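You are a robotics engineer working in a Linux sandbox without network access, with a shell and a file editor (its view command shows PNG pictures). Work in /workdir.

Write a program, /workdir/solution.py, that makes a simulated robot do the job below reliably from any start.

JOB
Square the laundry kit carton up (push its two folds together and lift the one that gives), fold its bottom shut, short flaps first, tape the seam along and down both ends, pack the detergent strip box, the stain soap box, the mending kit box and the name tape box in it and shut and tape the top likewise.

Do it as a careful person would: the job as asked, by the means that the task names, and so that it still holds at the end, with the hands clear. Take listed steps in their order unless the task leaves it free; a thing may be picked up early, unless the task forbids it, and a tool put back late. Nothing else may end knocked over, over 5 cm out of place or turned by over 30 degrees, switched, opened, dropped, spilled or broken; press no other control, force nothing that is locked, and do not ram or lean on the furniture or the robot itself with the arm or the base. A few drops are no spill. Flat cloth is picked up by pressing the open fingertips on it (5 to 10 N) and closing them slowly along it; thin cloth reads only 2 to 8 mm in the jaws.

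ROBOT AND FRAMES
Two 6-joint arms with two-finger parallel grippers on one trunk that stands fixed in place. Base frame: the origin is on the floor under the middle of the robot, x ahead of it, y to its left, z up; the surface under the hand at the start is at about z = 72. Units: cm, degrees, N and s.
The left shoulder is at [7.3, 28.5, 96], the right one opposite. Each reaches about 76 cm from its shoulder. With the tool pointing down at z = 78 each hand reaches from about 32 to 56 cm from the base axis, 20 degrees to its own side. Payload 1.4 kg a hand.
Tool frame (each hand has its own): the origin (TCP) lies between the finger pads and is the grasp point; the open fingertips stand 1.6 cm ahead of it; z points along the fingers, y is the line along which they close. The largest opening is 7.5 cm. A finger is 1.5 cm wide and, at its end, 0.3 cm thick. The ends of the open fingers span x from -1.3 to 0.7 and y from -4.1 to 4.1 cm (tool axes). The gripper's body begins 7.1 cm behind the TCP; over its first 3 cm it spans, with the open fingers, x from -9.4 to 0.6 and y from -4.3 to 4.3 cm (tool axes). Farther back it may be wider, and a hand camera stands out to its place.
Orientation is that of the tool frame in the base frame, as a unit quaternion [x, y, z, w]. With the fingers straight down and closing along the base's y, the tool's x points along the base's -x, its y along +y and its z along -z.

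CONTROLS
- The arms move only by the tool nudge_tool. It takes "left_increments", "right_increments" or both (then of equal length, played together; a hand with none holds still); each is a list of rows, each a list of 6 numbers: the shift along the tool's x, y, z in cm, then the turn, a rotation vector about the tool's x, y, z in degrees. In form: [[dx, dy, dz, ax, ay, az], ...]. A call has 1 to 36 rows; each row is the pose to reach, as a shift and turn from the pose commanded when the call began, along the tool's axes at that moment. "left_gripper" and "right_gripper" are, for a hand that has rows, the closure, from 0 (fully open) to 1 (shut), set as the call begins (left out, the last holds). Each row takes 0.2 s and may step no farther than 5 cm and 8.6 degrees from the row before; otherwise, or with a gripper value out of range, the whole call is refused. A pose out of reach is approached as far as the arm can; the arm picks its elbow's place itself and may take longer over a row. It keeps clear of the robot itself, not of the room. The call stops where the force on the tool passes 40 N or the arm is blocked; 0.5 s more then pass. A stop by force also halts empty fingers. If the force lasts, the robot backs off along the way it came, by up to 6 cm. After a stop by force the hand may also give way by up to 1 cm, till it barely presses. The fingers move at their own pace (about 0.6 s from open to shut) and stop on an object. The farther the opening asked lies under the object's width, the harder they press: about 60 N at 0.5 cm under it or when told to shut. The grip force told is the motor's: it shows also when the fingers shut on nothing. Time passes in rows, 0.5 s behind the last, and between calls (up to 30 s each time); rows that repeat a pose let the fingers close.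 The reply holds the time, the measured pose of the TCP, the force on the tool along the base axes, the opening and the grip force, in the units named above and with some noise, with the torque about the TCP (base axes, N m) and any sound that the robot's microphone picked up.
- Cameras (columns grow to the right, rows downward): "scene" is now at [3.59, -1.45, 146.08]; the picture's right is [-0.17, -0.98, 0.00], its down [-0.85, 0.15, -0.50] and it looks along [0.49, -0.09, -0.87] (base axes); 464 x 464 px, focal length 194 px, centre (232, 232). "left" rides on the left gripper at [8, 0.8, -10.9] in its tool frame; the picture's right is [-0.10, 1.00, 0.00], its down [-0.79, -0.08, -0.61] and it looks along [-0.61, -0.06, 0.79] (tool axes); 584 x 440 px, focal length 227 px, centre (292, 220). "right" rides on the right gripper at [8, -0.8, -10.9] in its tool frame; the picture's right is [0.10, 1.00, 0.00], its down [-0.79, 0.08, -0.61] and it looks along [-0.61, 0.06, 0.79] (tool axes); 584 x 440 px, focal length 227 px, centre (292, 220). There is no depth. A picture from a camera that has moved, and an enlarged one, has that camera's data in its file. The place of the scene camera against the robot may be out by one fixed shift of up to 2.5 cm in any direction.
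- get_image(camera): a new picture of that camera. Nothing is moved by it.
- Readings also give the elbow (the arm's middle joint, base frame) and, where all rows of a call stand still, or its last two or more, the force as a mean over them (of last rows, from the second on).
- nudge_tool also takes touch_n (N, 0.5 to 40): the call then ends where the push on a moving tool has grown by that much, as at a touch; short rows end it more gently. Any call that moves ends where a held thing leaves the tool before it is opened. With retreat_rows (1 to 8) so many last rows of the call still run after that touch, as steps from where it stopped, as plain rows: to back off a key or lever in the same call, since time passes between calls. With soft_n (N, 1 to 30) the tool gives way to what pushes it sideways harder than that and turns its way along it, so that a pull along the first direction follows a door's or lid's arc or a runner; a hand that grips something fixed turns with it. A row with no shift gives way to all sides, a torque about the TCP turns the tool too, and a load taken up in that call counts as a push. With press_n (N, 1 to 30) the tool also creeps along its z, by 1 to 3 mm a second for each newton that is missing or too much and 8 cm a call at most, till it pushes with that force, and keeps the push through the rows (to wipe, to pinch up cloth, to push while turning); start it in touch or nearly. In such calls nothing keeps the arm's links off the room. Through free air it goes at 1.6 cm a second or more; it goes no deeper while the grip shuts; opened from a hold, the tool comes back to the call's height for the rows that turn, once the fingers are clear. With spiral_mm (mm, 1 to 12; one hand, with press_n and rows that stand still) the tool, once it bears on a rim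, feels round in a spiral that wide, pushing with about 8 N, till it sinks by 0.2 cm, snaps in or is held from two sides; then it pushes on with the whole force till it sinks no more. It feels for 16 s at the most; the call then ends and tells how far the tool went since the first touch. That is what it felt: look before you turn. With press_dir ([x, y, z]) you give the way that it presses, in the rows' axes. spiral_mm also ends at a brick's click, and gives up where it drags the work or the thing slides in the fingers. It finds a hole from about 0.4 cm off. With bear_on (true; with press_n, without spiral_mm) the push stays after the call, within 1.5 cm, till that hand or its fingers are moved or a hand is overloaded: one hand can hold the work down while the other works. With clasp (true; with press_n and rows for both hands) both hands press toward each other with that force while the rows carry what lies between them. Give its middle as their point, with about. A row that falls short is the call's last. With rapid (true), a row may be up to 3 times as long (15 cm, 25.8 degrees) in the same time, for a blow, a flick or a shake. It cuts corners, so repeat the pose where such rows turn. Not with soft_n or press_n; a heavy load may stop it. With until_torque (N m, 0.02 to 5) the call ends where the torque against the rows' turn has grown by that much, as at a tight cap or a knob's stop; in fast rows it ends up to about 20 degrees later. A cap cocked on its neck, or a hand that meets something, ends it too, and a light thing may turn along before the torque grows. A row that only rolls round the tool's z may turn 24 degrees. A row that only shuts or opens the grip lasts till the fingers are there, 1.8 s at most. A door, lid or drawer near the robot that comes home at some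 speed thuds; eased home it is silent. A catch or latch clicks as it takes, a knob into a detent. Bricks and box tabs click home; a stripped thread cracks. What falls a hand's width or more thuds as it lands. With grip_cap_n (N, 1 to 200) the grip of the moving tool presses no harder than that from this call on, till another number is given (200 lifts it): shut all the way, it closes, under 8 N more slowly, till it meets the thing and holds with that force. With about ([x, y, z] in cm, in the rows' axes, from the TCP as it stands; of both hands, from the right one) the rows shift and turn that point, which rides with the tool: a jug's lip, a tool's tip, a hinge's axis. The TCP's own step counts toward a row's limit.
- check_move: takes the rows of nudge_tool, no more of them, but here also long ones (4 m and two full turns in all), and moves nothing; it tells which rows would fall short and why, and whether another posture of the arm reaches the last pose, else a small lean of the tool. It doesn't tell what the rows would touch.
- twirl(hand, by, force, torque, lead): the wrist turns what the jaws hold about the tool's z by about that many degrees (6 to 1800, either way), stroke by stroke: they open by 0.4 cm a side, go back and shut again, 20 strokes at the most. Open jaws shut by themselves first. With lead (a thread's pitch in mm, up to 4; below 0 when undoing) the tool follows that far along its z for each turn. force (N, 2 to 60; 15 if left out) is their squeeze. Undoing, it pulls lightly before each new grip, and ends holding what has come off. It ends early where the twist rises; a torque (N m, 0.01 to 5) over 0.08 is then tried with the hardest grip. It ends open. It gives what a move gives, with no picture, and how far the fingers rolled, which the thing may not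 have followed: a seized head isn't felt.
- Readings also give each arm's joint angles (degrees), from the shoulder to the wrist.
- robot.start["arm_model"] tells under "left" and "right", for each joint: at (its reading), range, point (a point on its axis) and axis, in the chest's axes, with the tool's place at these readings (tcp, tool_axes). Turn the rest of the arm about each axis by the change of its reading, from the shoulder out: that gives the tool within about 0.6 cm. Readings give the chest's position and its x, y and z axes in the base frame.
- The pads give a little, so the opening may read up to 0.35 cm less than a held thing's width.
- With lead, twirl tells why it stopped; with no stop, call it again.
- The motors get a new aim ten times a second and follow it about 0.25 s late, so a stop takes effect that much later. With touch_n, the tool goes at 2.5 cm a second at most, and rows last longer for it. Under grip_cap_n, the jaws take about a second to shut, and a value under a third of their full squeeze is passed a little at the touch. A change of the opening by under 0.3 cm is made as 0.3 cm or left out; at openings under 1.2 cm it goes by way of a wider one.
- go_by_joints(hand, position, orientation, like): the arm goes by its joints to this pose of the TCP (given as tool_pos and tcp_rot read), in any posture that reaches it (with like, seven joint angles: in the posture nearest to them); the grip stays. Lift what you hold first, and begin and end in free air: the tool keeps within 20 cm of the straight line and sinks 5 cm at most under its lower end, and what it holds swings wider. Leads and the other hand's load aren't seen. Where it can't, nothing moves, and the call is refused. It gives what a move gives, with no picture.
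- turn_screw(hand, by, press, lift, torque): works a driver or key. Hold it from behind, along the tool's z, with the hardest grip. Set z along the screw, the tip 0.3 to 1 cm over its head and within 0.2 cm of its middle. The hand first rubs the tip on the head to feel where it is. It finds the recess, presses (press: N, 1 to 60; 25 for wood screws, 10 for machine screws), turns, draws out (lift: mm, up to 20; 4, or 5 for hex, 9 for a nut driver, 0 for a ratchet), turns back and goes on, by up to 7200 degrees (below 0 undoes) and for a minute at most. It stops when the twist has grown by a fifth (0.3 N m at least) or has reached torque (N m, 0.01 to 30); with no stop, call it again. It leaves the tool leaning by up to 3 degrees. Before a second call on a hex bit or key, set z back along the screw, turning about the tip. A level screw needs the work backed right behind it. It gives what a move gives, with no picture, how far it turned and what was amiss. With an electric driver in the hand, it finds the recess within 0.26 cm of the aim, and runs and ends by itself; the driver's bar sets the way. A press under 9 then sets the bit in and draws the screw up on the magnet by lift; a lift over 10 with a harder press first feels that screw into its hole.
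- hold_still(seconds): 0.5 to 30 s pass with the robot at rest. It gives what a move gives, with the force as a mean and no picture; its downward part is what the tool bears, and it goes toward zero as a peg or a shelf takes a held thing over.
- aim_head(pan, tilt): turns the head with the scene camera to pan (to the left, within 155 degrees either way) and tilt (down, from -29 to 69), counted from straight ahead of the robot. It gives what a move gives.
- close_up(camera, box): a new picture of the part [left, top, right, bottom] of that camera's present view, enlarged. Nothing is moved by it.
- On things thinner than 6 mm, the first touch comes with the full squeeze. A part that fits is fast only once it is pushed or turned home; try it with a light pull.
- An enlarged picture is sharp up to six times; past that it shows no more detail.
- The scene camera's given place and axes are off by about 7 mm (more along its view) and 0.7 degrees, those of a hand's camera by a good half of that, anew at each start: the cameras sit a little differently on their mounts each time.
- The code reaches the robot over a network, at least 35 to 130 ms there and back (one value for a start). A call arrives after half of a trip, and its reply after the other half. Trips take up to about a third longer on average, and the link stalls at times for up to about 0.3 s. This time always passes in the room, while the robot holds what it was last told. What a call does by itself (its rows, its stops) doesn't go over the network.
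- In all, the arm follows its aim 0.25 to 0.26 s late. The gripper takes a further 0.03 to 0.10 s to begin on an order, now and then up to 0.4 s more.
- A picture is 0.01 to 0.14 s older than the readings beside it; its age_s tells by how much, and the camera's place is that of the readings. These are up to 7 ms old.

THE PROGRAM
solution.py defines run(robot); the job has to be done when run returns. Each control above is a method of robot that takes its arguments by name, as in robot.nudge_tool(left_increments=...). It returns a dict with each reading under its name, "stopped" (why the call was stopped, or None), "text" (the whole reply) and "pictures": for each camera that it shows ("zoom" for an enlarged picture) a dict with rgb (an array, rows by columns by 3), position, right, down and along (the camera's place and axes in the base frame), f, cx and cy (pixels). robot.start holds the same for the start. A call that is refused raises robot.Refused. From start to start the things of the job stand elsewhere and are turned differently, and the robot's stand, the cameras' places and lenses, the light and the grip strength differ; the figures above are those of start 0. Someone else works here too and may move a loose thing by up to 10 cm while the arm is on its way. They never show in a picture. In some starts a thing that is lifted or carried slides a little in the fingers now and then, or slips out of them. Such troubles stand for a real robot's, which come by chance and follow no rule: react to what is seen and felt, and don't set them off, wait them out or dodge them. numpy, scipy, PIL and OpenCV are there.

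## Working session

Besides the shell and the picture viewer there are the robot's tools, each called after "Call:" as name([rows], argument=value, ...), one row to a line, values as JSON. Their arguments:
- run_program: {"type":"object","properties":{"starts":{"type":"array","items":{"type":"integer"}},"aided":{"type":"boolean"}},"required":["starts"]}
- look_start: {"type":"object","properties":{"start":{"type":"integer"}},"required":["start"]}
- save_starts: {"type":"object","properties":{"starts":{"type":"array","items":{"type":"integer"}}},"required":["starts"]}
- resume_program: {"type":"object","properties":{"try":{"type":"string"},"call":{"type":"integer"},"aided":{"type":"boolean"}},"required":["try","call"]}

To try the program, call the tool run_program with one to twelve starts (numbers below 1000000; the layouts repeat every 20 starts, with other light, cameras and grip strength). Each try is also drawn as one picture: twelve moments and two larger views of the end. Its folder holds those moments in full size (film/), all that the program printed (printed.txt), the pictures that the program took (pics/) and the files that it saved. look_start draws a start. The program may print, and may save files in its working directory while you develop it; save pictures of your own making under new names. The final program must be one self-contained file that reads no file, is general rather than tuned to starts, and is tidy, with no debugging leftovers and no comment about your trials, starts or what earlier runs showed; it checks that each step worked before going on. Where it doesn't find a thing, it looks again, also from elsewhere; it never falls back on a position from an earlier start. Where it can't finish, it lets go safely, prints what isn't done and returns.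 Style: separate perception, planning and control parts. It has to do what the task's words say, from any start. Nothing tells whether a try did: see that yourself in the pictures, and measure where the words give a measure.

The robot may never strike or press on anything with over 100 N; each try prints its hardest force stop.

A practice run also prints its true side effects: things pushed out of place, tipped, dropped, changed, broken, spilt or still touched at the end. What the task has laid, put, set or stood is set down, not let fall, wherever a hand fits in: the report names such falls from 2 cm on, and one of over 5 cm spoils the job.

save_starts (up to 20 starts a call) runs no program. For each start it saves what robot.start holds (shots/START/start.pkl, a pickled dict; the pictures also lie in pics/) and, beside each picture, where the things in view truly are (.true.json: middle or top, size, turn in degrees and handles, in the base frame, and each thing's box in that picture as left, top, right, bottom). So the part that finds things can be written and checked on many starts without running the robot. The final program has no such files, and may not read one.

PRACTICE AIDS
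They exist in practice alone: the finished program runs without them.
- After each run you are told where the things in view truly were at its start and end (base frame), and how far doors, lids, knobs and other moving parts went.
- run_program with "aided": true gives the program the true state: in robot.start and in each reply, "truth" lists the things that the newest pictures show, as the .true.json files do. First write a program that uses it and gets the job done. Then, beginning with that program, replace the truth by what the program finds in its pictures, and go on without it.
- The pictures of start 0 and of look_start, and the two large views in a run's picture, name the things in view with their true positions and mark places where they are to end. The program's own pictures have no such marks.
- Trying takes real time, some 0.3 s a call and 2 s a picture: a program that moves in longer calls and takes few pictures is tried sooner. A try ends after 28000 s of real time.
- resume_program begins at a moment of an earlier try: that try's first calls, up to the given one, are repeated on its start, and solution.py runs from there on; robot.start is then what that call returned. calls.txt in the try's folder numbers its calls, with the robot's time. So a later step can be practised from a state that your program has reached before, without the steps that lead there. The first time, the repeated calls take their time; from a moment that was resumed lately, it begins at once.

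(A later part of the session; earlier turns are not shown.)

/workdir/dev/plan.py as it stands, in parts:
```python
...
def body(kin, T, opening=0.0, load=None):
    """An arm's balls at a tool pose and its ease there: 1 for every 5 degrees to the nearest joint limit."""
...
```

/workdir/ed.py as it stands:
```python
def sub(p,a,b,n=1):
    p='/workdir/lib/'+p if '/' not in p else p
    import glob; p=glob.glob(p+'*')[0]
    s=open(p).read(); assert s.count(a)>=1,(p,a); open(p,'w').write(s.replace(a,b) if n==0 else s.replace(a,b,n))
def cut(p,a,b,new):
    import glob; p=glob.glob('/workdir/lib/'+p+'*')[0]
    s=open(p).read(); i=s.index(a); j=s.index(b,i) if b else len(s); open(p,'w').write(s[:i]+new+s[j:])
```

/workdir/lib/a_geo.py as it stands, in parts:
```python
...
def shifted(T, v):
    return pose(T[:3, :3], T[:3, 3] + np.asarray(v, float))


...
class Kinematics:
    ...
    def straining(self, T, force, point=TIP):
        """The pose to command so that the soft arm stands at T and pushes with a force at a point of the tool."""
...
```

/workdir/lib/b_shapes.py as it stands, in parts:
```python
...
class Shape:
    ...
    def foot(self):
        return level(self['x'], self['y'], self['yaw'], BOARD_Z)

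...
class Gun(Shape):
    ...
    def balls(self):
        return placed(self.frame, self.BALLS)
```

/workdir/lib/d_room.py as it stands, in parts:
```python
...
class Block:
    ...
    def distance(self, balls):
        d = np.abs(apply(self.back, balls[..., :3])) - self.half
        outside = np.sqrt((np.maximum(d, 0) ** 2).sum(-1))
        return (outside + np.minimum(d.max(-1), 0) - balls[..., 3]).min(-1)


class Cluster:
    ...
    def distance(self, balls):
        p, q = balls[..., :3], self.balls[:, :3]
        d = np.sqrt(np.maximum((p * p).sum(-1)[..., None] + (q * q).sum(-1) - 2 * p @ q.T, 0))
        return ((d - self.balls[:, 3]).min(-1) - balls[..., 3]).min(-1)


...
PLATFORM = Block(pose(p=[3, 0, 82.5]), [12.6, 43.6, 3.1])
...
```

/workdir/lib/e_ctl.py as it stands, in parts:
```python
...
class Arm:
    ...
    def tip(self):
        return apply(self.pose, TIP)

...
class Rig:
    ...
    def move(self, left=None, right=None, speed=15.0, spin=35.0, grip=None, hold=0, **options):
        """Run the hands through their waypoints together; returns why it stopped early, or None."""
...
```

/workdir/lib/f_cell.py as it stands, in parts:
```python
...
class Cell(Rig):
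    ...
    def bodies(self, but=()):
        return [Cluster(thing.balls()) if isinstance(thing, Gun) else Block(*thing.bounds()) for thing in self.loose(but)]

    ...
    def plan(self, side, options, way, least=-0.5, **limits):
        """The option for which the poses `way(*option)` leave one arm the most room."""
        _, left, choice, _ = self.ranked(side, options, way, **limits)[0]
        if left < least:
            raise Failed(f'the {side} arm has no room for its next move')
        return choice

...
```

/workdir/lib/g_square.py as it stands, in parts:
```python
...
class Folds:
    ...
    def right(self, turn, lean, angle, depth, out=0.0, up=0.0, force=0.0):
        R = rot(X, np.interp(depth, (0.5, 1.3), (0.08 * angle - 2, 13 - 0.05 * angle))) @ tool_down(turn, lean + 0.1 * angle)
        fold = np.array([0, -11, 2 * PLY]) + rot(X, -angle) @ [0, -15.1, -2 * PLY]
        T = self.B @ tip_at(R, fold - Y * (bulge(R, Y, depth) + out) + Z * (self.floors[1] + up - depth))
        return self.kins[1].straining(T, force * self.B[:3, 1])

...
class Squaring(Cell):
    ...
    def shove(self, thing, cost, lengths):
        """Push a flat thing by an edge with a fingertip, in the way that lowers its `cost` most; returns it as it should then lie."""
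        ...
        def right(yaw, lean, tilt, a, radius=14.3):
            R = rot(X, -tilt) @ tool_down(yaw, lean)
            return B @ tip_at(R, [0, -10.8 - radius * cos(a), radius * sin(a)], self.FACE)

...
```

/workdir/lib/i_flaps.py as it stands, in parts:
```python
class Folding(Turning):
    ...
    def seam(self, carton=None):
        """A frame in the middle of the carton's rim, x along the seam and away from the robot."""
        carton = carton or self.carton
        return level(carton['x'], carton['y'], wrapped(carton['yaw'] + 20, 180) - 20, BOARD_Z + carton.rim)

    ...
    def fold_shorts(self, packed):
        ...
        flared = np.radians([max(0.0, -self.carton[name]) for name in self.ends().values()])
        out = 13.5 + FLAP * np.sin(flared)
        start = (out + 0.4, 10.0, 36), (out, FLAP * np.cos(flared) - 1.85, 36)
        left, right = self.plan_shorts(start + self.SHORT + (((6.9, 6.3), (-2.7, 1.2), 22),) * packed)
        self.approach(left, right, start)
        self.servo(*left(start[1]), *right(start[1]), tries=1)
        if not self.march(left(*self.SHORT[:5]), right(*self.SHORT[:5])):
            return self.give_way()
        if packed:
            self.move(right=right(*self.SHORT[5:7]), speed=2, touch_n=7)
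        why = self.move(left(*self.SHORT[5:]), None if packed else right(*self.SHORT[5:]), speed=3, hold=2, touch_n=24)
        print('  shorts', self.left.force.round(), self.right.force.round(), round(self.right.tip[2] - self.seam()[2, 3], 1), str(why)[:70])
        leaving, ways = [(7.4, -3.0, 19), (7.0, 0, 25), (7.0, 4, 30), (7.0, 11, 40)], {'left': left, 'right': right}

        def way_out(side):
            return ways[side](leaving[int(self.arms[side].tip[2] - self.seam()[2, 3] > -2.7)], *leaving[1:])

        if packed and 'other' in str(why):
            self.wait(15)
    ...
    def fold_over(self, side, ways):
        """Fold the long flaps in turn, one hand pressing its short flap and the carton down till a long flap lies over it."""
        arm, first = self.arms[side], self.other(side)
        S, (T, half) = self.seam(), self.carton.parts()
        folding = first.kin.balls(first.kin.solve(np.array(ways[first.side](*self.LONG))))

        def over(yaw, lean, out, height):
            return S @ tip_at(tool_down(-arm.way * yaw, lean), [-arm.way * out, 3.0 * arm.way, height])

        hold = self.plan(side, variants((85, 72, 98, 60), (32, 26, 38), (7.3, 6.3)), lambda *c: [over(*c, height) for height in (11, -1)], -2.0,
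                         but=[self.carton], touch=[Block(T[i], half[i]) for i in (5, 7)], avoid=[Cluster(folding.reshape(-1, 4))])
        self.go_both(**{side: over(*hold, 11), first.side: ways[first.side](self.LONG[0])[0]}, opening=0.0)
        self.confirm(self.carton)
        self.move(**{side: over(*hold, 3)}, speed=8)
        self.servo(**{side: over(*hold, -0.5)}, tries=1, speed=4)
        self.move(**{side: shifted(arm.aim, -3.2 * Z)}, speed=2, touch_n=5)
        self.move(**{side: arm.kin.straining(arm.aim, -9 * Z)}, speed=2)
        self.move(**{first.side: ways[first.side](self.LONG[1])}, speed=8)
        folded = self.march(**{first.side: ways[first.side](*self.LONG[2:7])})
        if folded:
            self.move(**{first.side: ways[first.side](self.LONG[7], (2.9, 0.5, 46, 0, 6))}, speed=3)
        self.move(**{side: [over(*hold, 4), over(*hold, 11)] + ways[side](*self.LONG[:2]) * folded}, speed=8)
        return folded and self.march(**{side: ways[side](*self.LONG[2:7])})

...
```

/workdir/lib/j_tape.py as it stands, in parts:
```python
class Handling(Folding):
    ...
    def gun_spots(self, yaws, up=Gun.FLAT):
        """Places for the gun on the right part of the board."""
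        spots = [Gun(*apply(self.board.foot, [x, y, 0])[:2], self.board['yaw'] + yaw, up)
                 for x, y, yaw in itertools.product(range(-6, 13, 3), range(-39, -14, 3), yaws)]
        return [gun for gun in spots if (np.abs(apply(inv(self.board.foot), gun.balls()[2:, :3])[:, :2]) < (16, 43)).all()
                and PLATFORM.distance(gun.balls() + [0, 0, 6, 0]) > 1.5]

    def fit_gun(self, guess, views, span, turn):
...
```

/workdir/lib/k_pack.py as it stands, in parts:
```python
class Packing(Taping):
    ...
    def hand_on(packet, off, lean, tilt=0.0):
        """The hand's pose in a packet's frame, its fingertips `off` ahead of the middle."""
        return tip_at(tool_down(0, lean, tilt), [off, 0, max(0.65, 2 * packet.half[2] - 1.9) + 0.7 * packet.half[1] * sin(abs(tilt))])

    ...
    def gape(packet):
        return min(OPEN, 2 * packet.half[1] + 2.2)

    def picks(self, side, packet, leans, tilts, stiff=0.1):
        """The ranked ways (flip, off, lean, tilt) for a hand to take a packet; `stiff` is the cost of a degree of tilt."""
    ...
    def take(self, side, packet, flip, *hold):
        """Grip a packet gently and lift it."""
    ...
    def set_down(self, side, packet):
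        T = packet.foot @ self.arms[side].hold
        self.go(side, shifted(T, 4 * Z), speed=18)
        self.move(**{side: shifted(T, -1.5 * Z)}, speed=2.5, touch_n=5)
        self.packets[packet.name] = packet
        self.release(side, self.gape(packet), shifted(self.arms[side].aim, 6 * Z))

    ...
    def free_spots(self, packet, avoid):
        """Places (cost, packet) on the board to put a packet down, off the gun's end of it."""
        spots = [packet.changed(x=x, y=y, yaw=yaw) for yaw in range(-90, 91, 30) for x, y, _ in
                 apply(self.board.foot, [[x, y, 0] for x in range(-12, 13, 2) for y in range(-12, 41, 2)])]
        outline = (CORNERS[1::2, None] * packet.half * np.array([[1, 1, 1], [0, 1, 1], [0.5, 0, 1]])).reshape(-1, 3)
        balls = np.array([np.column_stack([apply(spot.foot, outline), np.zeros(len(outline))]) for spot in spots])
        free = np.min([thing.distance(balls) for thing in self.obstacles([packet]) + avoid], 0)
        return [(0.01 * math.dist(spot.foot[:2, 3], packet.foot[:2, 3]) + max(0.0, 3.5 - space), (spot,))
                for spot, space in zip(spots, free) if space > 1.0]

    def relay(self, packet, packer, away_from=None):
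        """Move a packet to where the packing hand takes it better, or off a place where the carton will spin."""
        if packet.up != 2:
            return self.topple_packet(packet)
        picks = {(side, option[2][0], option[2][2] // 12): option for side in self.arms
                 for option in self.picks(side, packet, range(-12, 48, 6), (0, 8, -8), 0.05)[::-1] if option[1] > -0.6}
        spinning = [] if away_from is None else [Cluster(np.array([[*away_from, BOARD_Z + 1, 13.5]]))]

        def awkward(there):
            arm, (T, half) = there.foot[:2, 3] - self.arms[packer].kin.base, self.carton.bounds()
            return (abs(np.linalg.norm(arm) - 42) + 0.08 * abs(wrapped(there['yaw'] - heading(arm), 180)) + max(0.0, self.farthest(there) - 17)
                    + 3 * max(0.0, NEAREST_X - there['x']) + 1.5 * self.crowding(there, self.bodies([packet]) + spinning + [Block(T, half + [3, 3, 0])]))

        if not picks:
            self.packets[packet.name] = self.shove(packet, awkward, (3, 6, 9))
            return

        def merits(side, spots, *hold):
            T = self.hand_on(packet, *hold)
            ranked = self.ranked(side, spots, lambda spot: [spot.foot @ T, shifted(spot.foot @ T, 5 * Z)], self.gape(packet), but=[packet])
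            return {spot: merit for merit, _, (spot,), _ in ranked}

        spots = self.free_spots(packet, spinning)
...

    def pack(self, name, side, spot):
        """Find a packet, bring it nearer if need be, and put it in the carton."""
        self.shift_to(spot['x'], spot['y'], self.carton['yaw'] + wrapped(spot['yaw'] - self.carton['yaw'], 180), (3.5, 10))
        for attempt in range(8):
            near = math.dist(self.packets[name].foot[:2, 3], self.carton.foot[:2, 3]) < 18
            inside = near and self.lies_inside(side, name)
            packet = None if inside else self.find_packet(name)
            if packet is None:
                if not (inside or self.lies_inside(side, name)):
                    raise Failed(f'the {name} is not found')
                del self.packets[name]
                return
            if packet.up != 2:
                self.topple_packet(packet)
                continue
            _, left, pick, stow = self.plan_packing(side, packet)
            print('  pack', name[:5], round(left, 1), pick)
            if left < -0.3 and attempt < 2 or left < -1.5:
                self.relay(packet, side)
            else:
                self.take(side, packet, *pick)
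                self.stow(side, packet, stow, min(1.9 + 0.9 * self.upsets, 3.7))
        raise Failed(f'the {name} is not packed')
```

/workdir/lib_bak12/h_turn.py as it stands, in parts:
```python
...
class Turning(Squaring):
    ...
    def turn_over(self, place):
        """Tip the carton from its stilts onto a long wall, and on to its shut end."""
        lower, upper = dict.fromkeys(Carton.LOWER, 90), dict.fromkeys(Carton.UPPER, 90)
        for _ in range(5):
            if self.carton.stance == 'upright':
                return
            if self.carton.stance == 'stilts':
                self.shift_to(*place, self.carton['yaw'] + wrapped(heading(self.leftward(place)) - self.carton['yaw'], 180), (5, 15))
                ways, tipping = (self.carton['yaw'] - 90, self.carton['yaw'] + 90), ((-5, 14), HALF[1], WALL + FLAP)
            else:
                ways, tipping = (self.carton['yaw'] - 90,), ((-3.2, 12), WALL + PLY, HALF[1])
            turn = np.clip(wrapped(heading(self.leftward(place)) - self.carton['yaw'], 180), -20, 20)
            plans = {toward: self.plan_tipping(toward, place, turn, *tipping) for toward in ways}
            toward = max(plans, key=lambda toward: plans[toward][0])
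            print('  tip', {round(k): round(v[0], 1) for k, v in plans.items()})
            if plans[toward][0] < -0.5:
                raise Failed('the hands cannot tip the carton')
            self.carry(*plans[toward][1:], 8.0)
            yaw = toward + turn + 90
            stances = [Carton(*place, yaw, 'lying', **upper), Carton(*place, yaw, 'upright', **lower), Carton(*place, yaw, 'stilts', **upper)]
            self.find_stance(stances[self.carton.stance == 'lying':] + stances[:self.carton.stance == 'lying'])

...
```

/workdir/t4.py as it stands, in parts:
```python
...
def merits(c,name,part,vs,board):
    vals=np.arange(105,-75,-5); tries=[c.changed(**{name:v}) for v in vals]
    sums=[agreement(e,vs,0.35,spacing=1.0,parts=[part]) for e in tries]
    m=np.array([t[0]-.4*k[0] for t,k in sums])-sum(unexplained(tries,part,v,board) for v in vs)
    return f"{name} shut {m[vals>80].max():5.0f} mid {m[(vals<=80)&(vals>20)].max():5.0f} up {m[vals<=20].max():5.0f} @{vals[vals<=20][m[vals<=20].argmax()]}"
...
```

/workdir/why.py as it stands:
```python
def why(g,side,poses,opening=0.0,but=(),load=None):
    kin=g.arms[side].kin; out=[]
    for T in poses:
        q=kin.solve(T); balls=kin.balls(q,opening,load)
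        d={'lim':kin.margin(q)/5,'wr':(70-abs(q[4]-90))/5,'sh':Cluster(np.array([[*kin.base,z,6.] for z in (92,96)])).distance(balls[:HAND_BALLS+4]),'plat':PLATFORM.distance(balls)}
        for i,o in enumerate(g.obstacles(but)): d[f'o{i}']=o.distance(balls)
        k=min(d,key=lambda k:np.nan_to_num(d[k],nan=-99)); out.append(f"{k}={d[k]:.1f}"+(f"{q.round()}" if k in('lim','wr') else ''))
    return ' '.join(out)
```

```bash
cd /workdir; cat > e1.py <<'EOF'
from ed import *
sub('i_', """        self.move(**{side: shifted(arm.aim, -3.2 * Z)}, speed=2, touch_n=5)
        self.move(**{side: arm.kin.straining(arm.aim, -9 * Z)}, speed=2)
""", """        for _ in range(5):
            self.move(**{side: shifted(arm.aim, -0.65 * Z)}, speed=3, hold=2)
            if arm.force[2] > 5:
                break
        self.move(**{side: arm.kin.straining(arm.aim, -8 * Z)}, speed=2)
        print('  holder', (arm.tip - S[:3, 3])[2].round(1), arm.force.round())
""")
sub('i_', """        if packed:
            self.move(right=right(*self.SHORT[5:7]), speed=2, touch_n=7)
""", """        for _ in range(3 * packed):
            if self.right.tip[2] - self.seam()[2, 3] > -1.5:
                self.move(right=right(*self.SHORT[5:7]), speed=2, touch_n=7)
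""")
EOF
python3 e1.py; grep -n "print(" lib/[a-m]_*.py | cut -c1-110; cat lib/x4.py; ./mkj x4; python3 t3.py "(0,1)" 2>&1 | tail -8
```

```text
lib/f_cell.py:218:            print('  confirm', thing.name, round(here, 2), round(there, 2), np.round(gap(fou
lib/g_square.py:115:        print('  shove', thing.name[:5], side, round(best[3], 1), push[0].round(1), push[3
lib/g_square.py:128:        print('  stroke', lag.round(1), arm.force.round(), end=' ')
lib/g_square.py:136:        print(round(lag[2], 1), (arm.tip - apply(along[-1], TIP)).round(1), arm.force.roun
lib/g_square.py:171:            print('  bring', apply(inv(self.board.foot), self.carton.foot[:3, 3]).round(1)
lib/g_square.py:204:        print('  folds', round(free, 1), l, r)
lib/g_square.py:236:                print('  push', force, round(self.left.tip[2] - BOARD_Z - floors[0], 2), s
lib/h_turn.py:87:            print('  pinch', round(asked, 1), round(felt, 1), round(np.linalg.norm(self.left.
lib/h_turn.py:178:            print('  tip', {round(k): round(v[0], 1) for k, v in plans.items()})
lib/h_turn.py:228:        print('  stand', side, round(left, 1), np.array(choice[:4]), np.round(choice[4]), ro
lib/i_flaps.py:79:        print('  flared', [round(self.carton[name]) for name in Carton.UPPER])
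lib/i_flaps.py:110:        print('  shorts', self.left.force.round(), self.right.force.round(), round(self.rig
lib/i_flaps.py:146:        print('  holder', (arm.tip - S[:3, 3])[2].round(1), arm.force.round())
lib/j_tape.py:76:        print('  width', arm.width, arm.force.round())
lib/j_tape.py:143:        print('  topple', side, round(left, 1), choice, costs)
lib/j_tape.py:192:            print('  gun', self.gun.up, np.round(list(self.gun.values.values())), round(left
lib/j_tape.py:285:        print('  hold', self.left.force.round(), end=' ')
lib/j_tape.py:287:        print(self.left.force.round())
lib/j_tape.py:302:            print('  edge', round(up, 1), rolled(), self.heard[-1:])
lib/j_tape.py:307:        print('  lid', rolled(), self.heard)
lib/j_tape.py:325:        print('  taped', seen.sum(), banded.sum())
lib/k_pack.py:112:        print('  inside', *[f'{100 * view.look_up(view.colour((c,)) * view.clear, opening).m
lib/k_pack.py:172:        print('  stow', np.array(choice), 'depth', round(depth, 1))
lib/k_pack.py:220:        print('  relay', packet.name[:5], side, round(best, 1), pick, np.round(list(spot.val
lib/k_pack.py:240:            print('  pack', name[:5], round(left, 1), pick)
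lib/m_job.py:35:                print(f'{upset}; trying again')
lib/m_job.py:53:                    print(upset)
lib/m_job.py:83:        print('  tape', round(spot['x']), round(spot['y']), spot['yaw'], np.round(self.taping_
lib/m_job.py:89:        print('  fill', side, round(spot['x']), round(spot['y']), spot['yaw'])
lib/m_job.py:110:            print(f'Stopped: {failure}. Not done: ' + '; '.join(name for name, _ in self.step
def run(robot):
    logged(lambda: Job(robot).work())
  File "/workdir/t3.py", line 40, in <module>
    cv2.imwrite('v/m.png',np.hstack([dry(s) for s in eval(sys.argv[1])]))
                                     ~~~^^^
  File "/workdir/t3.py", line 24, in dry
    rack=g.gun_place(spot); print('rack',np.round(list(rack.values.values()))[:3]); g.move_gun(rack)
                                                                                    ~~~~~~~~~~^^^^^^
  File "<string>", line 205, in move_gun
Failed: the tape gun does not get to its place
```

```bash
cd /workdir; cat t3.py; python3 t3.py "(1,)" 2>&1 | head -30 | cut -c1-150
```

```text
exec(open('/workdir/t_flat.py').read().split("if __name__")[0]); exec(open('why.py').read())
def mock(g):
    g.stroke=g.take=lambda *a:None; g.set_down=lambda side,p:g.packets.__setitem__(p.name,p); g.find_packet=lambda n:g.packets[n]
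    def ft(e,*a,**k): g.carton=e
    g.find_tube=g.find_carton=ft
    def carry(*a): print('c',end='')
    g.find_gun=lambda:None; g.take_gun=lambda *a:None; g.lay_gun=lambda p:setattr(g,'gun',p)
    g.carry=carry; ps=g.plan_shift
    def plan_shift(a,b):
        r=ps(a,b); print(f"[{b['yaw']-a['yaw']:.0f}:{r[0]:.1f}]",end=''); return r
    g.plan_shift=plan_shift
def dry(s):
    g=rotated(s); mock(g); print('==',s); g.home=g.gun; ims=[]
    g.clear_work_place(); g.bring_out(); ims.append(topview(g,size=400))
    B=g.floor_wall(); B=B@pose(p=[np.clip((LYING_X - B[0, 3]) / B[0, 0], 0, max(0.0, 19.8 - g.farthest(g.carton))),0,0])
    g.carton=g.tube_on(B[:3,3],g.carton['yaw'],90); g.make_way=stop; p=g.work_place()
    try: g.stand_up(p)
    except Stop: pass
    g.carton=Carton(*p,-19,'stilts',**dict.fromkeys(Carton.UPPER,90)); print('  place',p.round(),apply(inv(g.board.foot),[*p,0])[:2].round(1),round(g.spinning_room(p),1))
    for stance in ('stilts','upright'):
        g.carton=Carton(*p,-19,stance,**dict.fromkeys(Carton.UPPER,90))
        spot=g.taping_spot(); print('  tape',spot.foot[:2,3].round(),spot['yaw'],round(g.taping_room(spot)[0],1),end=' ')
        if stance=='stilts':
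            rack=g.gun_place(spot); print('rack',np.round(list(rack.values.values()))[:3]); g.move_gun(rack)
        try:
            for t in (0,-180): g.shift_to(spot['x'],spot['y'],spot['yaw']+t)
        except Failed as e: print(e)
        print()
        if stance=='stilts':
            g.carton=Carton(*p,0,'upright'); side,sp=g.packing_spot(); g.carton=sp; print('  fill',side,sp.foot[:2,3].round(),sp['yaw'],end=' '); ims.append(topview(g,size=400))
            for n in Packet.KINDS:
                for attempt in range(6):
                    left=g.plan_packing(side,g.packets[n])[1]; print(n[:4],round(left,1),end=' ')
                    if left < -0.3 and attempt < 2 or left < -1.5: g.relay(g.packets[n],side)
                    else: break
                del g.packets[n]
            print()
    r=g.resting_place(g.home); print('  home',np.round(gap(r.foot,g.home.foot),1)); g.move_gun(r)
    return np.vstack(ims)
cv2.imwrite('v/m.png',np.hstack([dry(s) for s in eval(sys.argv[1])]))
== 1
  stand right 0.8 [ 3. 50. -1. 37.] [-80.  34.  -9.] 0.7
  place [34. -9.] [3.  7.5] 2.8
  tape [ 34. -15.] -58 3.2 rack [ 32. -49.  14.]
  gun (0, 0, 1) [ 33. -48.  -2.   0.   0.] 3.5 0 [ 32. -49.  14.   0.   0.] [0 0 1]
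[-39:4.0]c[-90:1.4]c[-90:4.0]c
  fill left [33. -3.] -22 dete 0.8 stai 1.1 mend 1.8 name -2.1   shove name  left -0.2 [4.5 0.7 0. ] 9 [ -5.  22. 180.] 44.5 20.1
name 0.9 
  tape [34. -9.] -58 2.8 [-39:2.2]c[-90:-0.4][-63:3.1]c[-58:2.0]c[-58:2.3]c
  home [0. 0.]
  gun (0, 0, 1) [ 32. -49.  14.   0.   0.] 3.7 0 [ 33. -48.  -2.   0.   0.] [0 0 1]
```

```bash
cd /workdir; python3 t3.py "(0,)" 2>&1 | head -30 | cut -c1-150;  python3 t3.py "(9,10)" 2>&1 | head -40 | cut -c1-150
```

```text
== 0
  shove carto right 0.4 [-18.6  -7.3   0. ] 6.5 [ -0.  10. 180.] 15.9 7.6
  bring [-1.6  5.7  0. ] 14 (np.float64(-0.809489178006902), (0, 10, 22), (0, -7))
  shove carto right 4.0 [-18.6  -9.2   0. ] 6.5 [ 60.  10. -30.] 7.6 1.7
  bring [-3.1  9.5  0. ] 29 (np.float64(2.512041818410876), (0, 10, 13), (-12, -7))
  relay mendi right 0.5 (0, 0, -6, 0) [ 28. -45.  60.]
  relay deter right 3.0 (0, 1.3, 12, 0) [ 55. -20.  60.]
  shove carto right 2.3 [-18.6   3.7  -0. ] 4.5 [ 73.  10. 180.] 5.1 0.7
  bring [-4.8 13.3  0. ] 23 (np.float64(2.5111899089513274), (0, 10, 22), (-12, -7))
  stand right 3.0 [ 3. 50. -1. 30.] [-80.  34. -15.] 1.8
  place [ 34. -15.] [-6.  12.5] 1.8
  tape [ 34. -15.] -58 3.4 rack [ 24. -45.  41.]
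  gun (0, 0, 1) [  8. -53. -47.   0.   0.] -0.3 0 [  7. -53. -17.   0.   0.] [0 0 1]
  gun (0, 0, 1) [  7. -53. -17.   0.   0.] 2.2 12 [ 13. -55.  43.   0.   0.] [0 0 1]
  gun (0, 0, 1) [ 13. -55.  43.   0.   0.] 2.2 0 [ 13. -55.  43.   0.   0.] [0 0 1]
  gun (0, 0, 1) [ 13. -55.  43.   0.   0.] 2.2 0 [ 13. -55.  43.   0.   0.] [0 0 1]
  gun (0, 0, 1) [ 13. -55.  43.   0.   0.] 2.2 0 [ 13. -55.  43.   0.   0.] [0 0 1]
  gun (0, 0, 1) [ 13. -55.  43.   0.   0.] 2.2 0 [ 13. -55.  43.   0.   0.] [0 0 1]
  gun (0, 0, 1) [ 13. -55.  43.   0.   0.] 2.2 0 [ 13. -55.  43.   0.   0.] [0 0 1]
  gun (0, 0, 1) [ 13. -55.  43.   0.   0.] 2.2 0 [ 13. -55.  43.   0.   0.] [0 0 1]
  gun (0, 0, 1) [ 13. -55.  43.   0.   0.] 2.2 0 [ 13. -55.  43.   0.   0.] [0 0 1]
  gun (0, 0, 1) [ 13. -55.  43.   0.   0.] 2.2 0 [ 13. -55.  43.   0.   0.] [0 0 1]
  gun (0, 0, 1) [ 13. -55.  43.   0.   0.] 2.2 0 [ 13. -55.  43.   0.   0.] [0 0 1]
  gun (0, 0, 1) [ 13. -55.  43.   0.   0.] 2.2 0 [ 13. -55.  43.   0.   0.] [0 0 1]
  gun (0, 0, 1) [ 13. -55.  43.   0.   0.] 2.2 0 [ 13. -55.  43.   0.   0.] [0 0 1]
  gun (0, 0, 1) [ 13. -55.  43.   0.   0.] 2.2 0 [ 13. -55.  43.   0.   0.] [0 0 1]
Traceback (most recent call last):
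  File "/workdir/t3.py", line 40, in <module>
    cv2.imwrite('v/m.png',np.hstack([dry(s) for s in eval(sys.argv[1])]))
                                     ~~~^^^
== 9
  shove carto right 1.1 [-18.6  -9.2   0. ] 6.5 [-88.  10. -43.] 13.5 4.9
  bring [-1.5  5.1  0. ] 15 (np.float64(0.8604284581325594), (0, 10, 22), (-25, -7))
  shove carto right 4.0 [-18.6  -9.2   0. ] 4.5 [ 61.  10. -29.] 4.9 1.4
  bring [-2.5  7.8  0. ] 25 (np.float64(2.5172690536622016), (0, 10, 13), (-12, -7))
  relay mendi right 0.8 (0, 0, 36, 8) [ 62.  -8. -30.]
  stand right 2.5 [ 3. 35. -1. 30.] [-72.  36. -16.] 1.3
  place [ 36. -16.] [-4.5 12.5] 3.4
  tape [ 36. -16.] -58 3.3 rack [ 26. -45.  43.]
  gun (0, 0, 1) [ 11. -54. -45.   0.   0.] 0.9 0 [ 26. -45.  43.   0.   0.] [0 0 1]
[-39:3.1]c[-90:3.3]c[-90:4.0]c
  fill right [ 30. -27.] -33.0 dete 2.2 stai -99.0   relay stain left 4.4 (0, 1.3, 36, 0) [49. -7.  0.]
stai 2.1 mend 1.6 name 3.8 
  tape [ 39. -13.] -66 2.4 [-47:-0.9][-33:4.0]c[-14:4.0]c[-90:-0.0][-63:4.0]c[-58:3.8]c[-58:-1.7][-41:4.0]c[-18:3.5]c
  home [ 1.2 19. ]
  gun (0, 0, 1) [ 26. -45.  43.   0.   0.] 1.5 0 [ 11. -53. -26.   0.   0.] [0 0 1]
== 10
  shove carto right 1.5 [-18.6  -9.2   0. ] 6.5 [-85.  10.   5.] 11.7 3.1
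  bring [-1.5  5.1  0. ] 15 (np.float64(1.3129885305977762), (0, 10, 22), (-25, -7))
  shove carto right 4.0 [-18.6  -3.7   0. ] 2.5 [ 64.  10. 180.] 3.1 0.5
  bring [-2.2  7.3  0. ] 18 (np.float64(2.4587082840253007), (0, 10, 22), (-25, -7))
  stand right 2.9 [ 3. 50. -1. 44.] [-80.  35. -17.] 0.4
  place [ 35. -17.] [-4.5 10. ] 3.3
  tape [ 35. -17.] -58 3.4 rack [ 27. -44.  44.]
  gun (0, 0, 1) [ 12. -53. -44.   0.   0.] 0.1 0 [ 27. -44.  44.   0.   0.] [0 0 1]
[-39:3.2]c[-90:2.1]c[-90:4.0]c
  fill right [ 31. -25.] -32.0 dete 0.6 stai -99.0   shove stain left 1.3 [ 0.  -2.6  0. ] 9 [ 61.  55. -29.] 27.8 22.4
stai 1.8 mend 1.9 name 3.8 
  tape [ 39. -12.] -66 2.5 [-47:-0.7][-33:4.0]c[-14:3.9]c[-90:0.5]c[-90:3.0]c
  home [ 1.2 19. ]
  gun (0, 0, 1) [ 27. -44.  44.   0.   0.] 0.8 0 [ 12. -52. -25.   0.   0.] [0 0 1]
```

```bash
cd /workdir; cat > e1.py <<'EOF'
from ed import *
sub('k_', "for y in range(-12, 41, 2)])]", "for y in range(2, 41, 2)])]")
sub('j_', """                and PLATFORM.distance(gun.balls() + [0, 0, 6, 0]) > 1.5]""",
"""                and PLATFORM.distance(gun.balls() + [0, 0, 6, 0]) > 1.5
                and all(body.distance(gun.balls()) > 1.5 for body in self.bodies([self.carton, self.gun]))]""")
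EOF
python3 e1.py; python3 t3.py "(0,)" 2>&1 | head -30 | cut -c1-190; ./mkj x4
```

```text
== 0
  shove carto right 0.4 [-18.6  -7.3   0. ] 6.5 [ -0.  10. 180.] 15.9 7.6
  bring [-1.6  5.7  0. ] 14 (np.float64(-0.809489178006902), (0, 10, 22), (0, -7))
  shove carto right 4.0 [-18.6  -9.2   0. ] 6.5 [ 60.  10. -30.] 7.6 1.7
  bring [-3.1  9.5  0. ] 29 (np.float64(2.512041818410876), (0, 10, 13), (-12, -7))
  relay mendi right -120.5 (0, 0, 0, 0) [66. -9. 60.]
  relay deter right 3.0 (0, 1.3, 12, 0) [ 55. -20.  60.]
  stand right 2.1 [ 3. 50. -1. 44.] [-80.  34. -15.] 2.7
  place [ 34. -15.] [-6.  12.5] 1.8
  tape [ 34. -15.] -58 3.4 rack [ 24. -45.  41.]
  gun (0, 0, 1) [  8. -53. -47.   0.   0.] -0.3 0 [ 24. -45.  41.   0.   0.] [0 0 1]
[-39:4.0]c[-90:1.7]c[-90:3.8]c
  fill right [ 28. -26.] -35.0 dete 2.3 stai -99.0   relay stain left 1.9 (180, -2.6, 42, 8) [ 54. -10. -30.]
stai 1.8 mend -1.9   relay mendi right 3.9 (0, -1.3, 42, -8) [ 58. -12.   0.]
mend 2.9 name 3.3 
  tape [ 38. -13.] -66 2.2 [-47:0.1]c[-90:0.3]c[-90:4.0]c
  home [ 1.2 19. ]
  gun (0, 0, 1) [ 24. -45.  41.   0.   0.] 0.3 0 [  9. -52. -28.   0.   0.] [0 0 1]
```

```bash
cd /workdir; cat > e1.py <<'EOF'
from ed import *
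cut('k_', "        if not picks:\n", "    def pack(self", '''        def merits(side, *hold):
            T = self.hand_on(packet, *hold)
            ranked = self.ranked(side, spots, lambda spot: [spot.foot @ T, shifted(spot.foot @ T, 5 * Z)], self.gape(packet), but=[packet])
            return {spot: merit for merit, _, (spot,), _ in ranked}

        spots, plans = self.free_spots(packet, spinning), [(-4.0, None, None, None)]
        if picks and spots:
            handy = merits(packer, -1.3, 18)
            if away_from is not None:
                handy = {spot: 16 - 0.25 * math.dist(spot.foot[:2, 3], self.arms[packer].kin.base) for spot in handy}
            for (side, *_), (merit, _, pick, _) in picks.items():
                for spot, put in merits(side, *pick[1:]).items():
                    plans.append((min(merit, put, handy[spot]) + 0.2 * (merit + put) + 0.7 * (side == packer), side, pick, spot))
        best, side, pick, spot = max(plans, key=lambda plan: plan[0])
        print('  relay', packet.name[:5], side, round(best, 1), pick, spot and np.round(list(spot.values.values())))
        if spot is None:
            self.packets[packet.name] = self.shove(packet, awkward, (3, 6, 9))
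        else:
            self.take(side, packet, *pick)
            self.set_down(side, spot)

''')
sub('k_', '"""Move a packet to where the packing hand takes it better, or off a place where the carton will spin."""', '"""Carry or push a packet to where the packing hand takes it better, or off a place where the carton will spin."""')
EOF
python3 e1.py; grep -n "__len__\|__bool__\|__getitem__" lib/b_shapes.py; python3 t3.py "(0,)" 2>&1 | head -30 | cut -c1-190; ./mkj x4
```

```text
22:    def __getitem__(self, name):
== 0
  shove carto right 0.4 [-18.6  -7.3   0. ] 6.5 [ -0.  10. 180.] 15.9 7.6
  bring [-1.6  5.7  0. ] 14 (np.float64(-0.809489178006902), (0, 10, 22), (0, -7))
  shove carto right 4.0 [-18.6  -9.2   0. ] 6.5 [ 60.  10. -30.] 7.6 1.7
  bring [-3.1  9.5  0. ] 29 (np.float64(2.512041818410876), (0, 10, 13), (-12, -7))
  relay mendi None -4.0 None None
  relay deter right 3.0 (0, 1.3, 12, 0) [ 55. -20.  60.]
  relay mendi None -4.0 None None
  stand right 1.6 [ 3. 35. -1. 30.] [-72.  34. -15.] -0.7
  place [ 34. -15.] [-6.  12.5] -0.6
  tape [ 34. -15.] -58 3.4 rack [ 24. -45.  41.]
  gun (0, 0, 1) [  8. -53. -47.   0.   0.] -0.3 0 [ 24. -45.  41.   0.   0.] [0 0 1]
[-39:4.0]c[-90:1.7]c[-90:3.8]c
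  fill right [ 28. -26.] -35.0 dete 2.3 stai -99.0   relay stain left 1.8 (180, -2.6, 42, 8) [ 52. -15. -30.]
stai 1.8 mend 3.3 name 3.3 
  tape [ 38. -13.] -66 2.2 [-47:0.1]c[-90:0.3]c[-90:4.0]c
  home [ 1.2 19. ]
  gun (0, 0, 1) [ 24. -45.  41.   0.   0.] 0.3 0 [  9. -52. -28.   0.   0.] [0 0 1]
```

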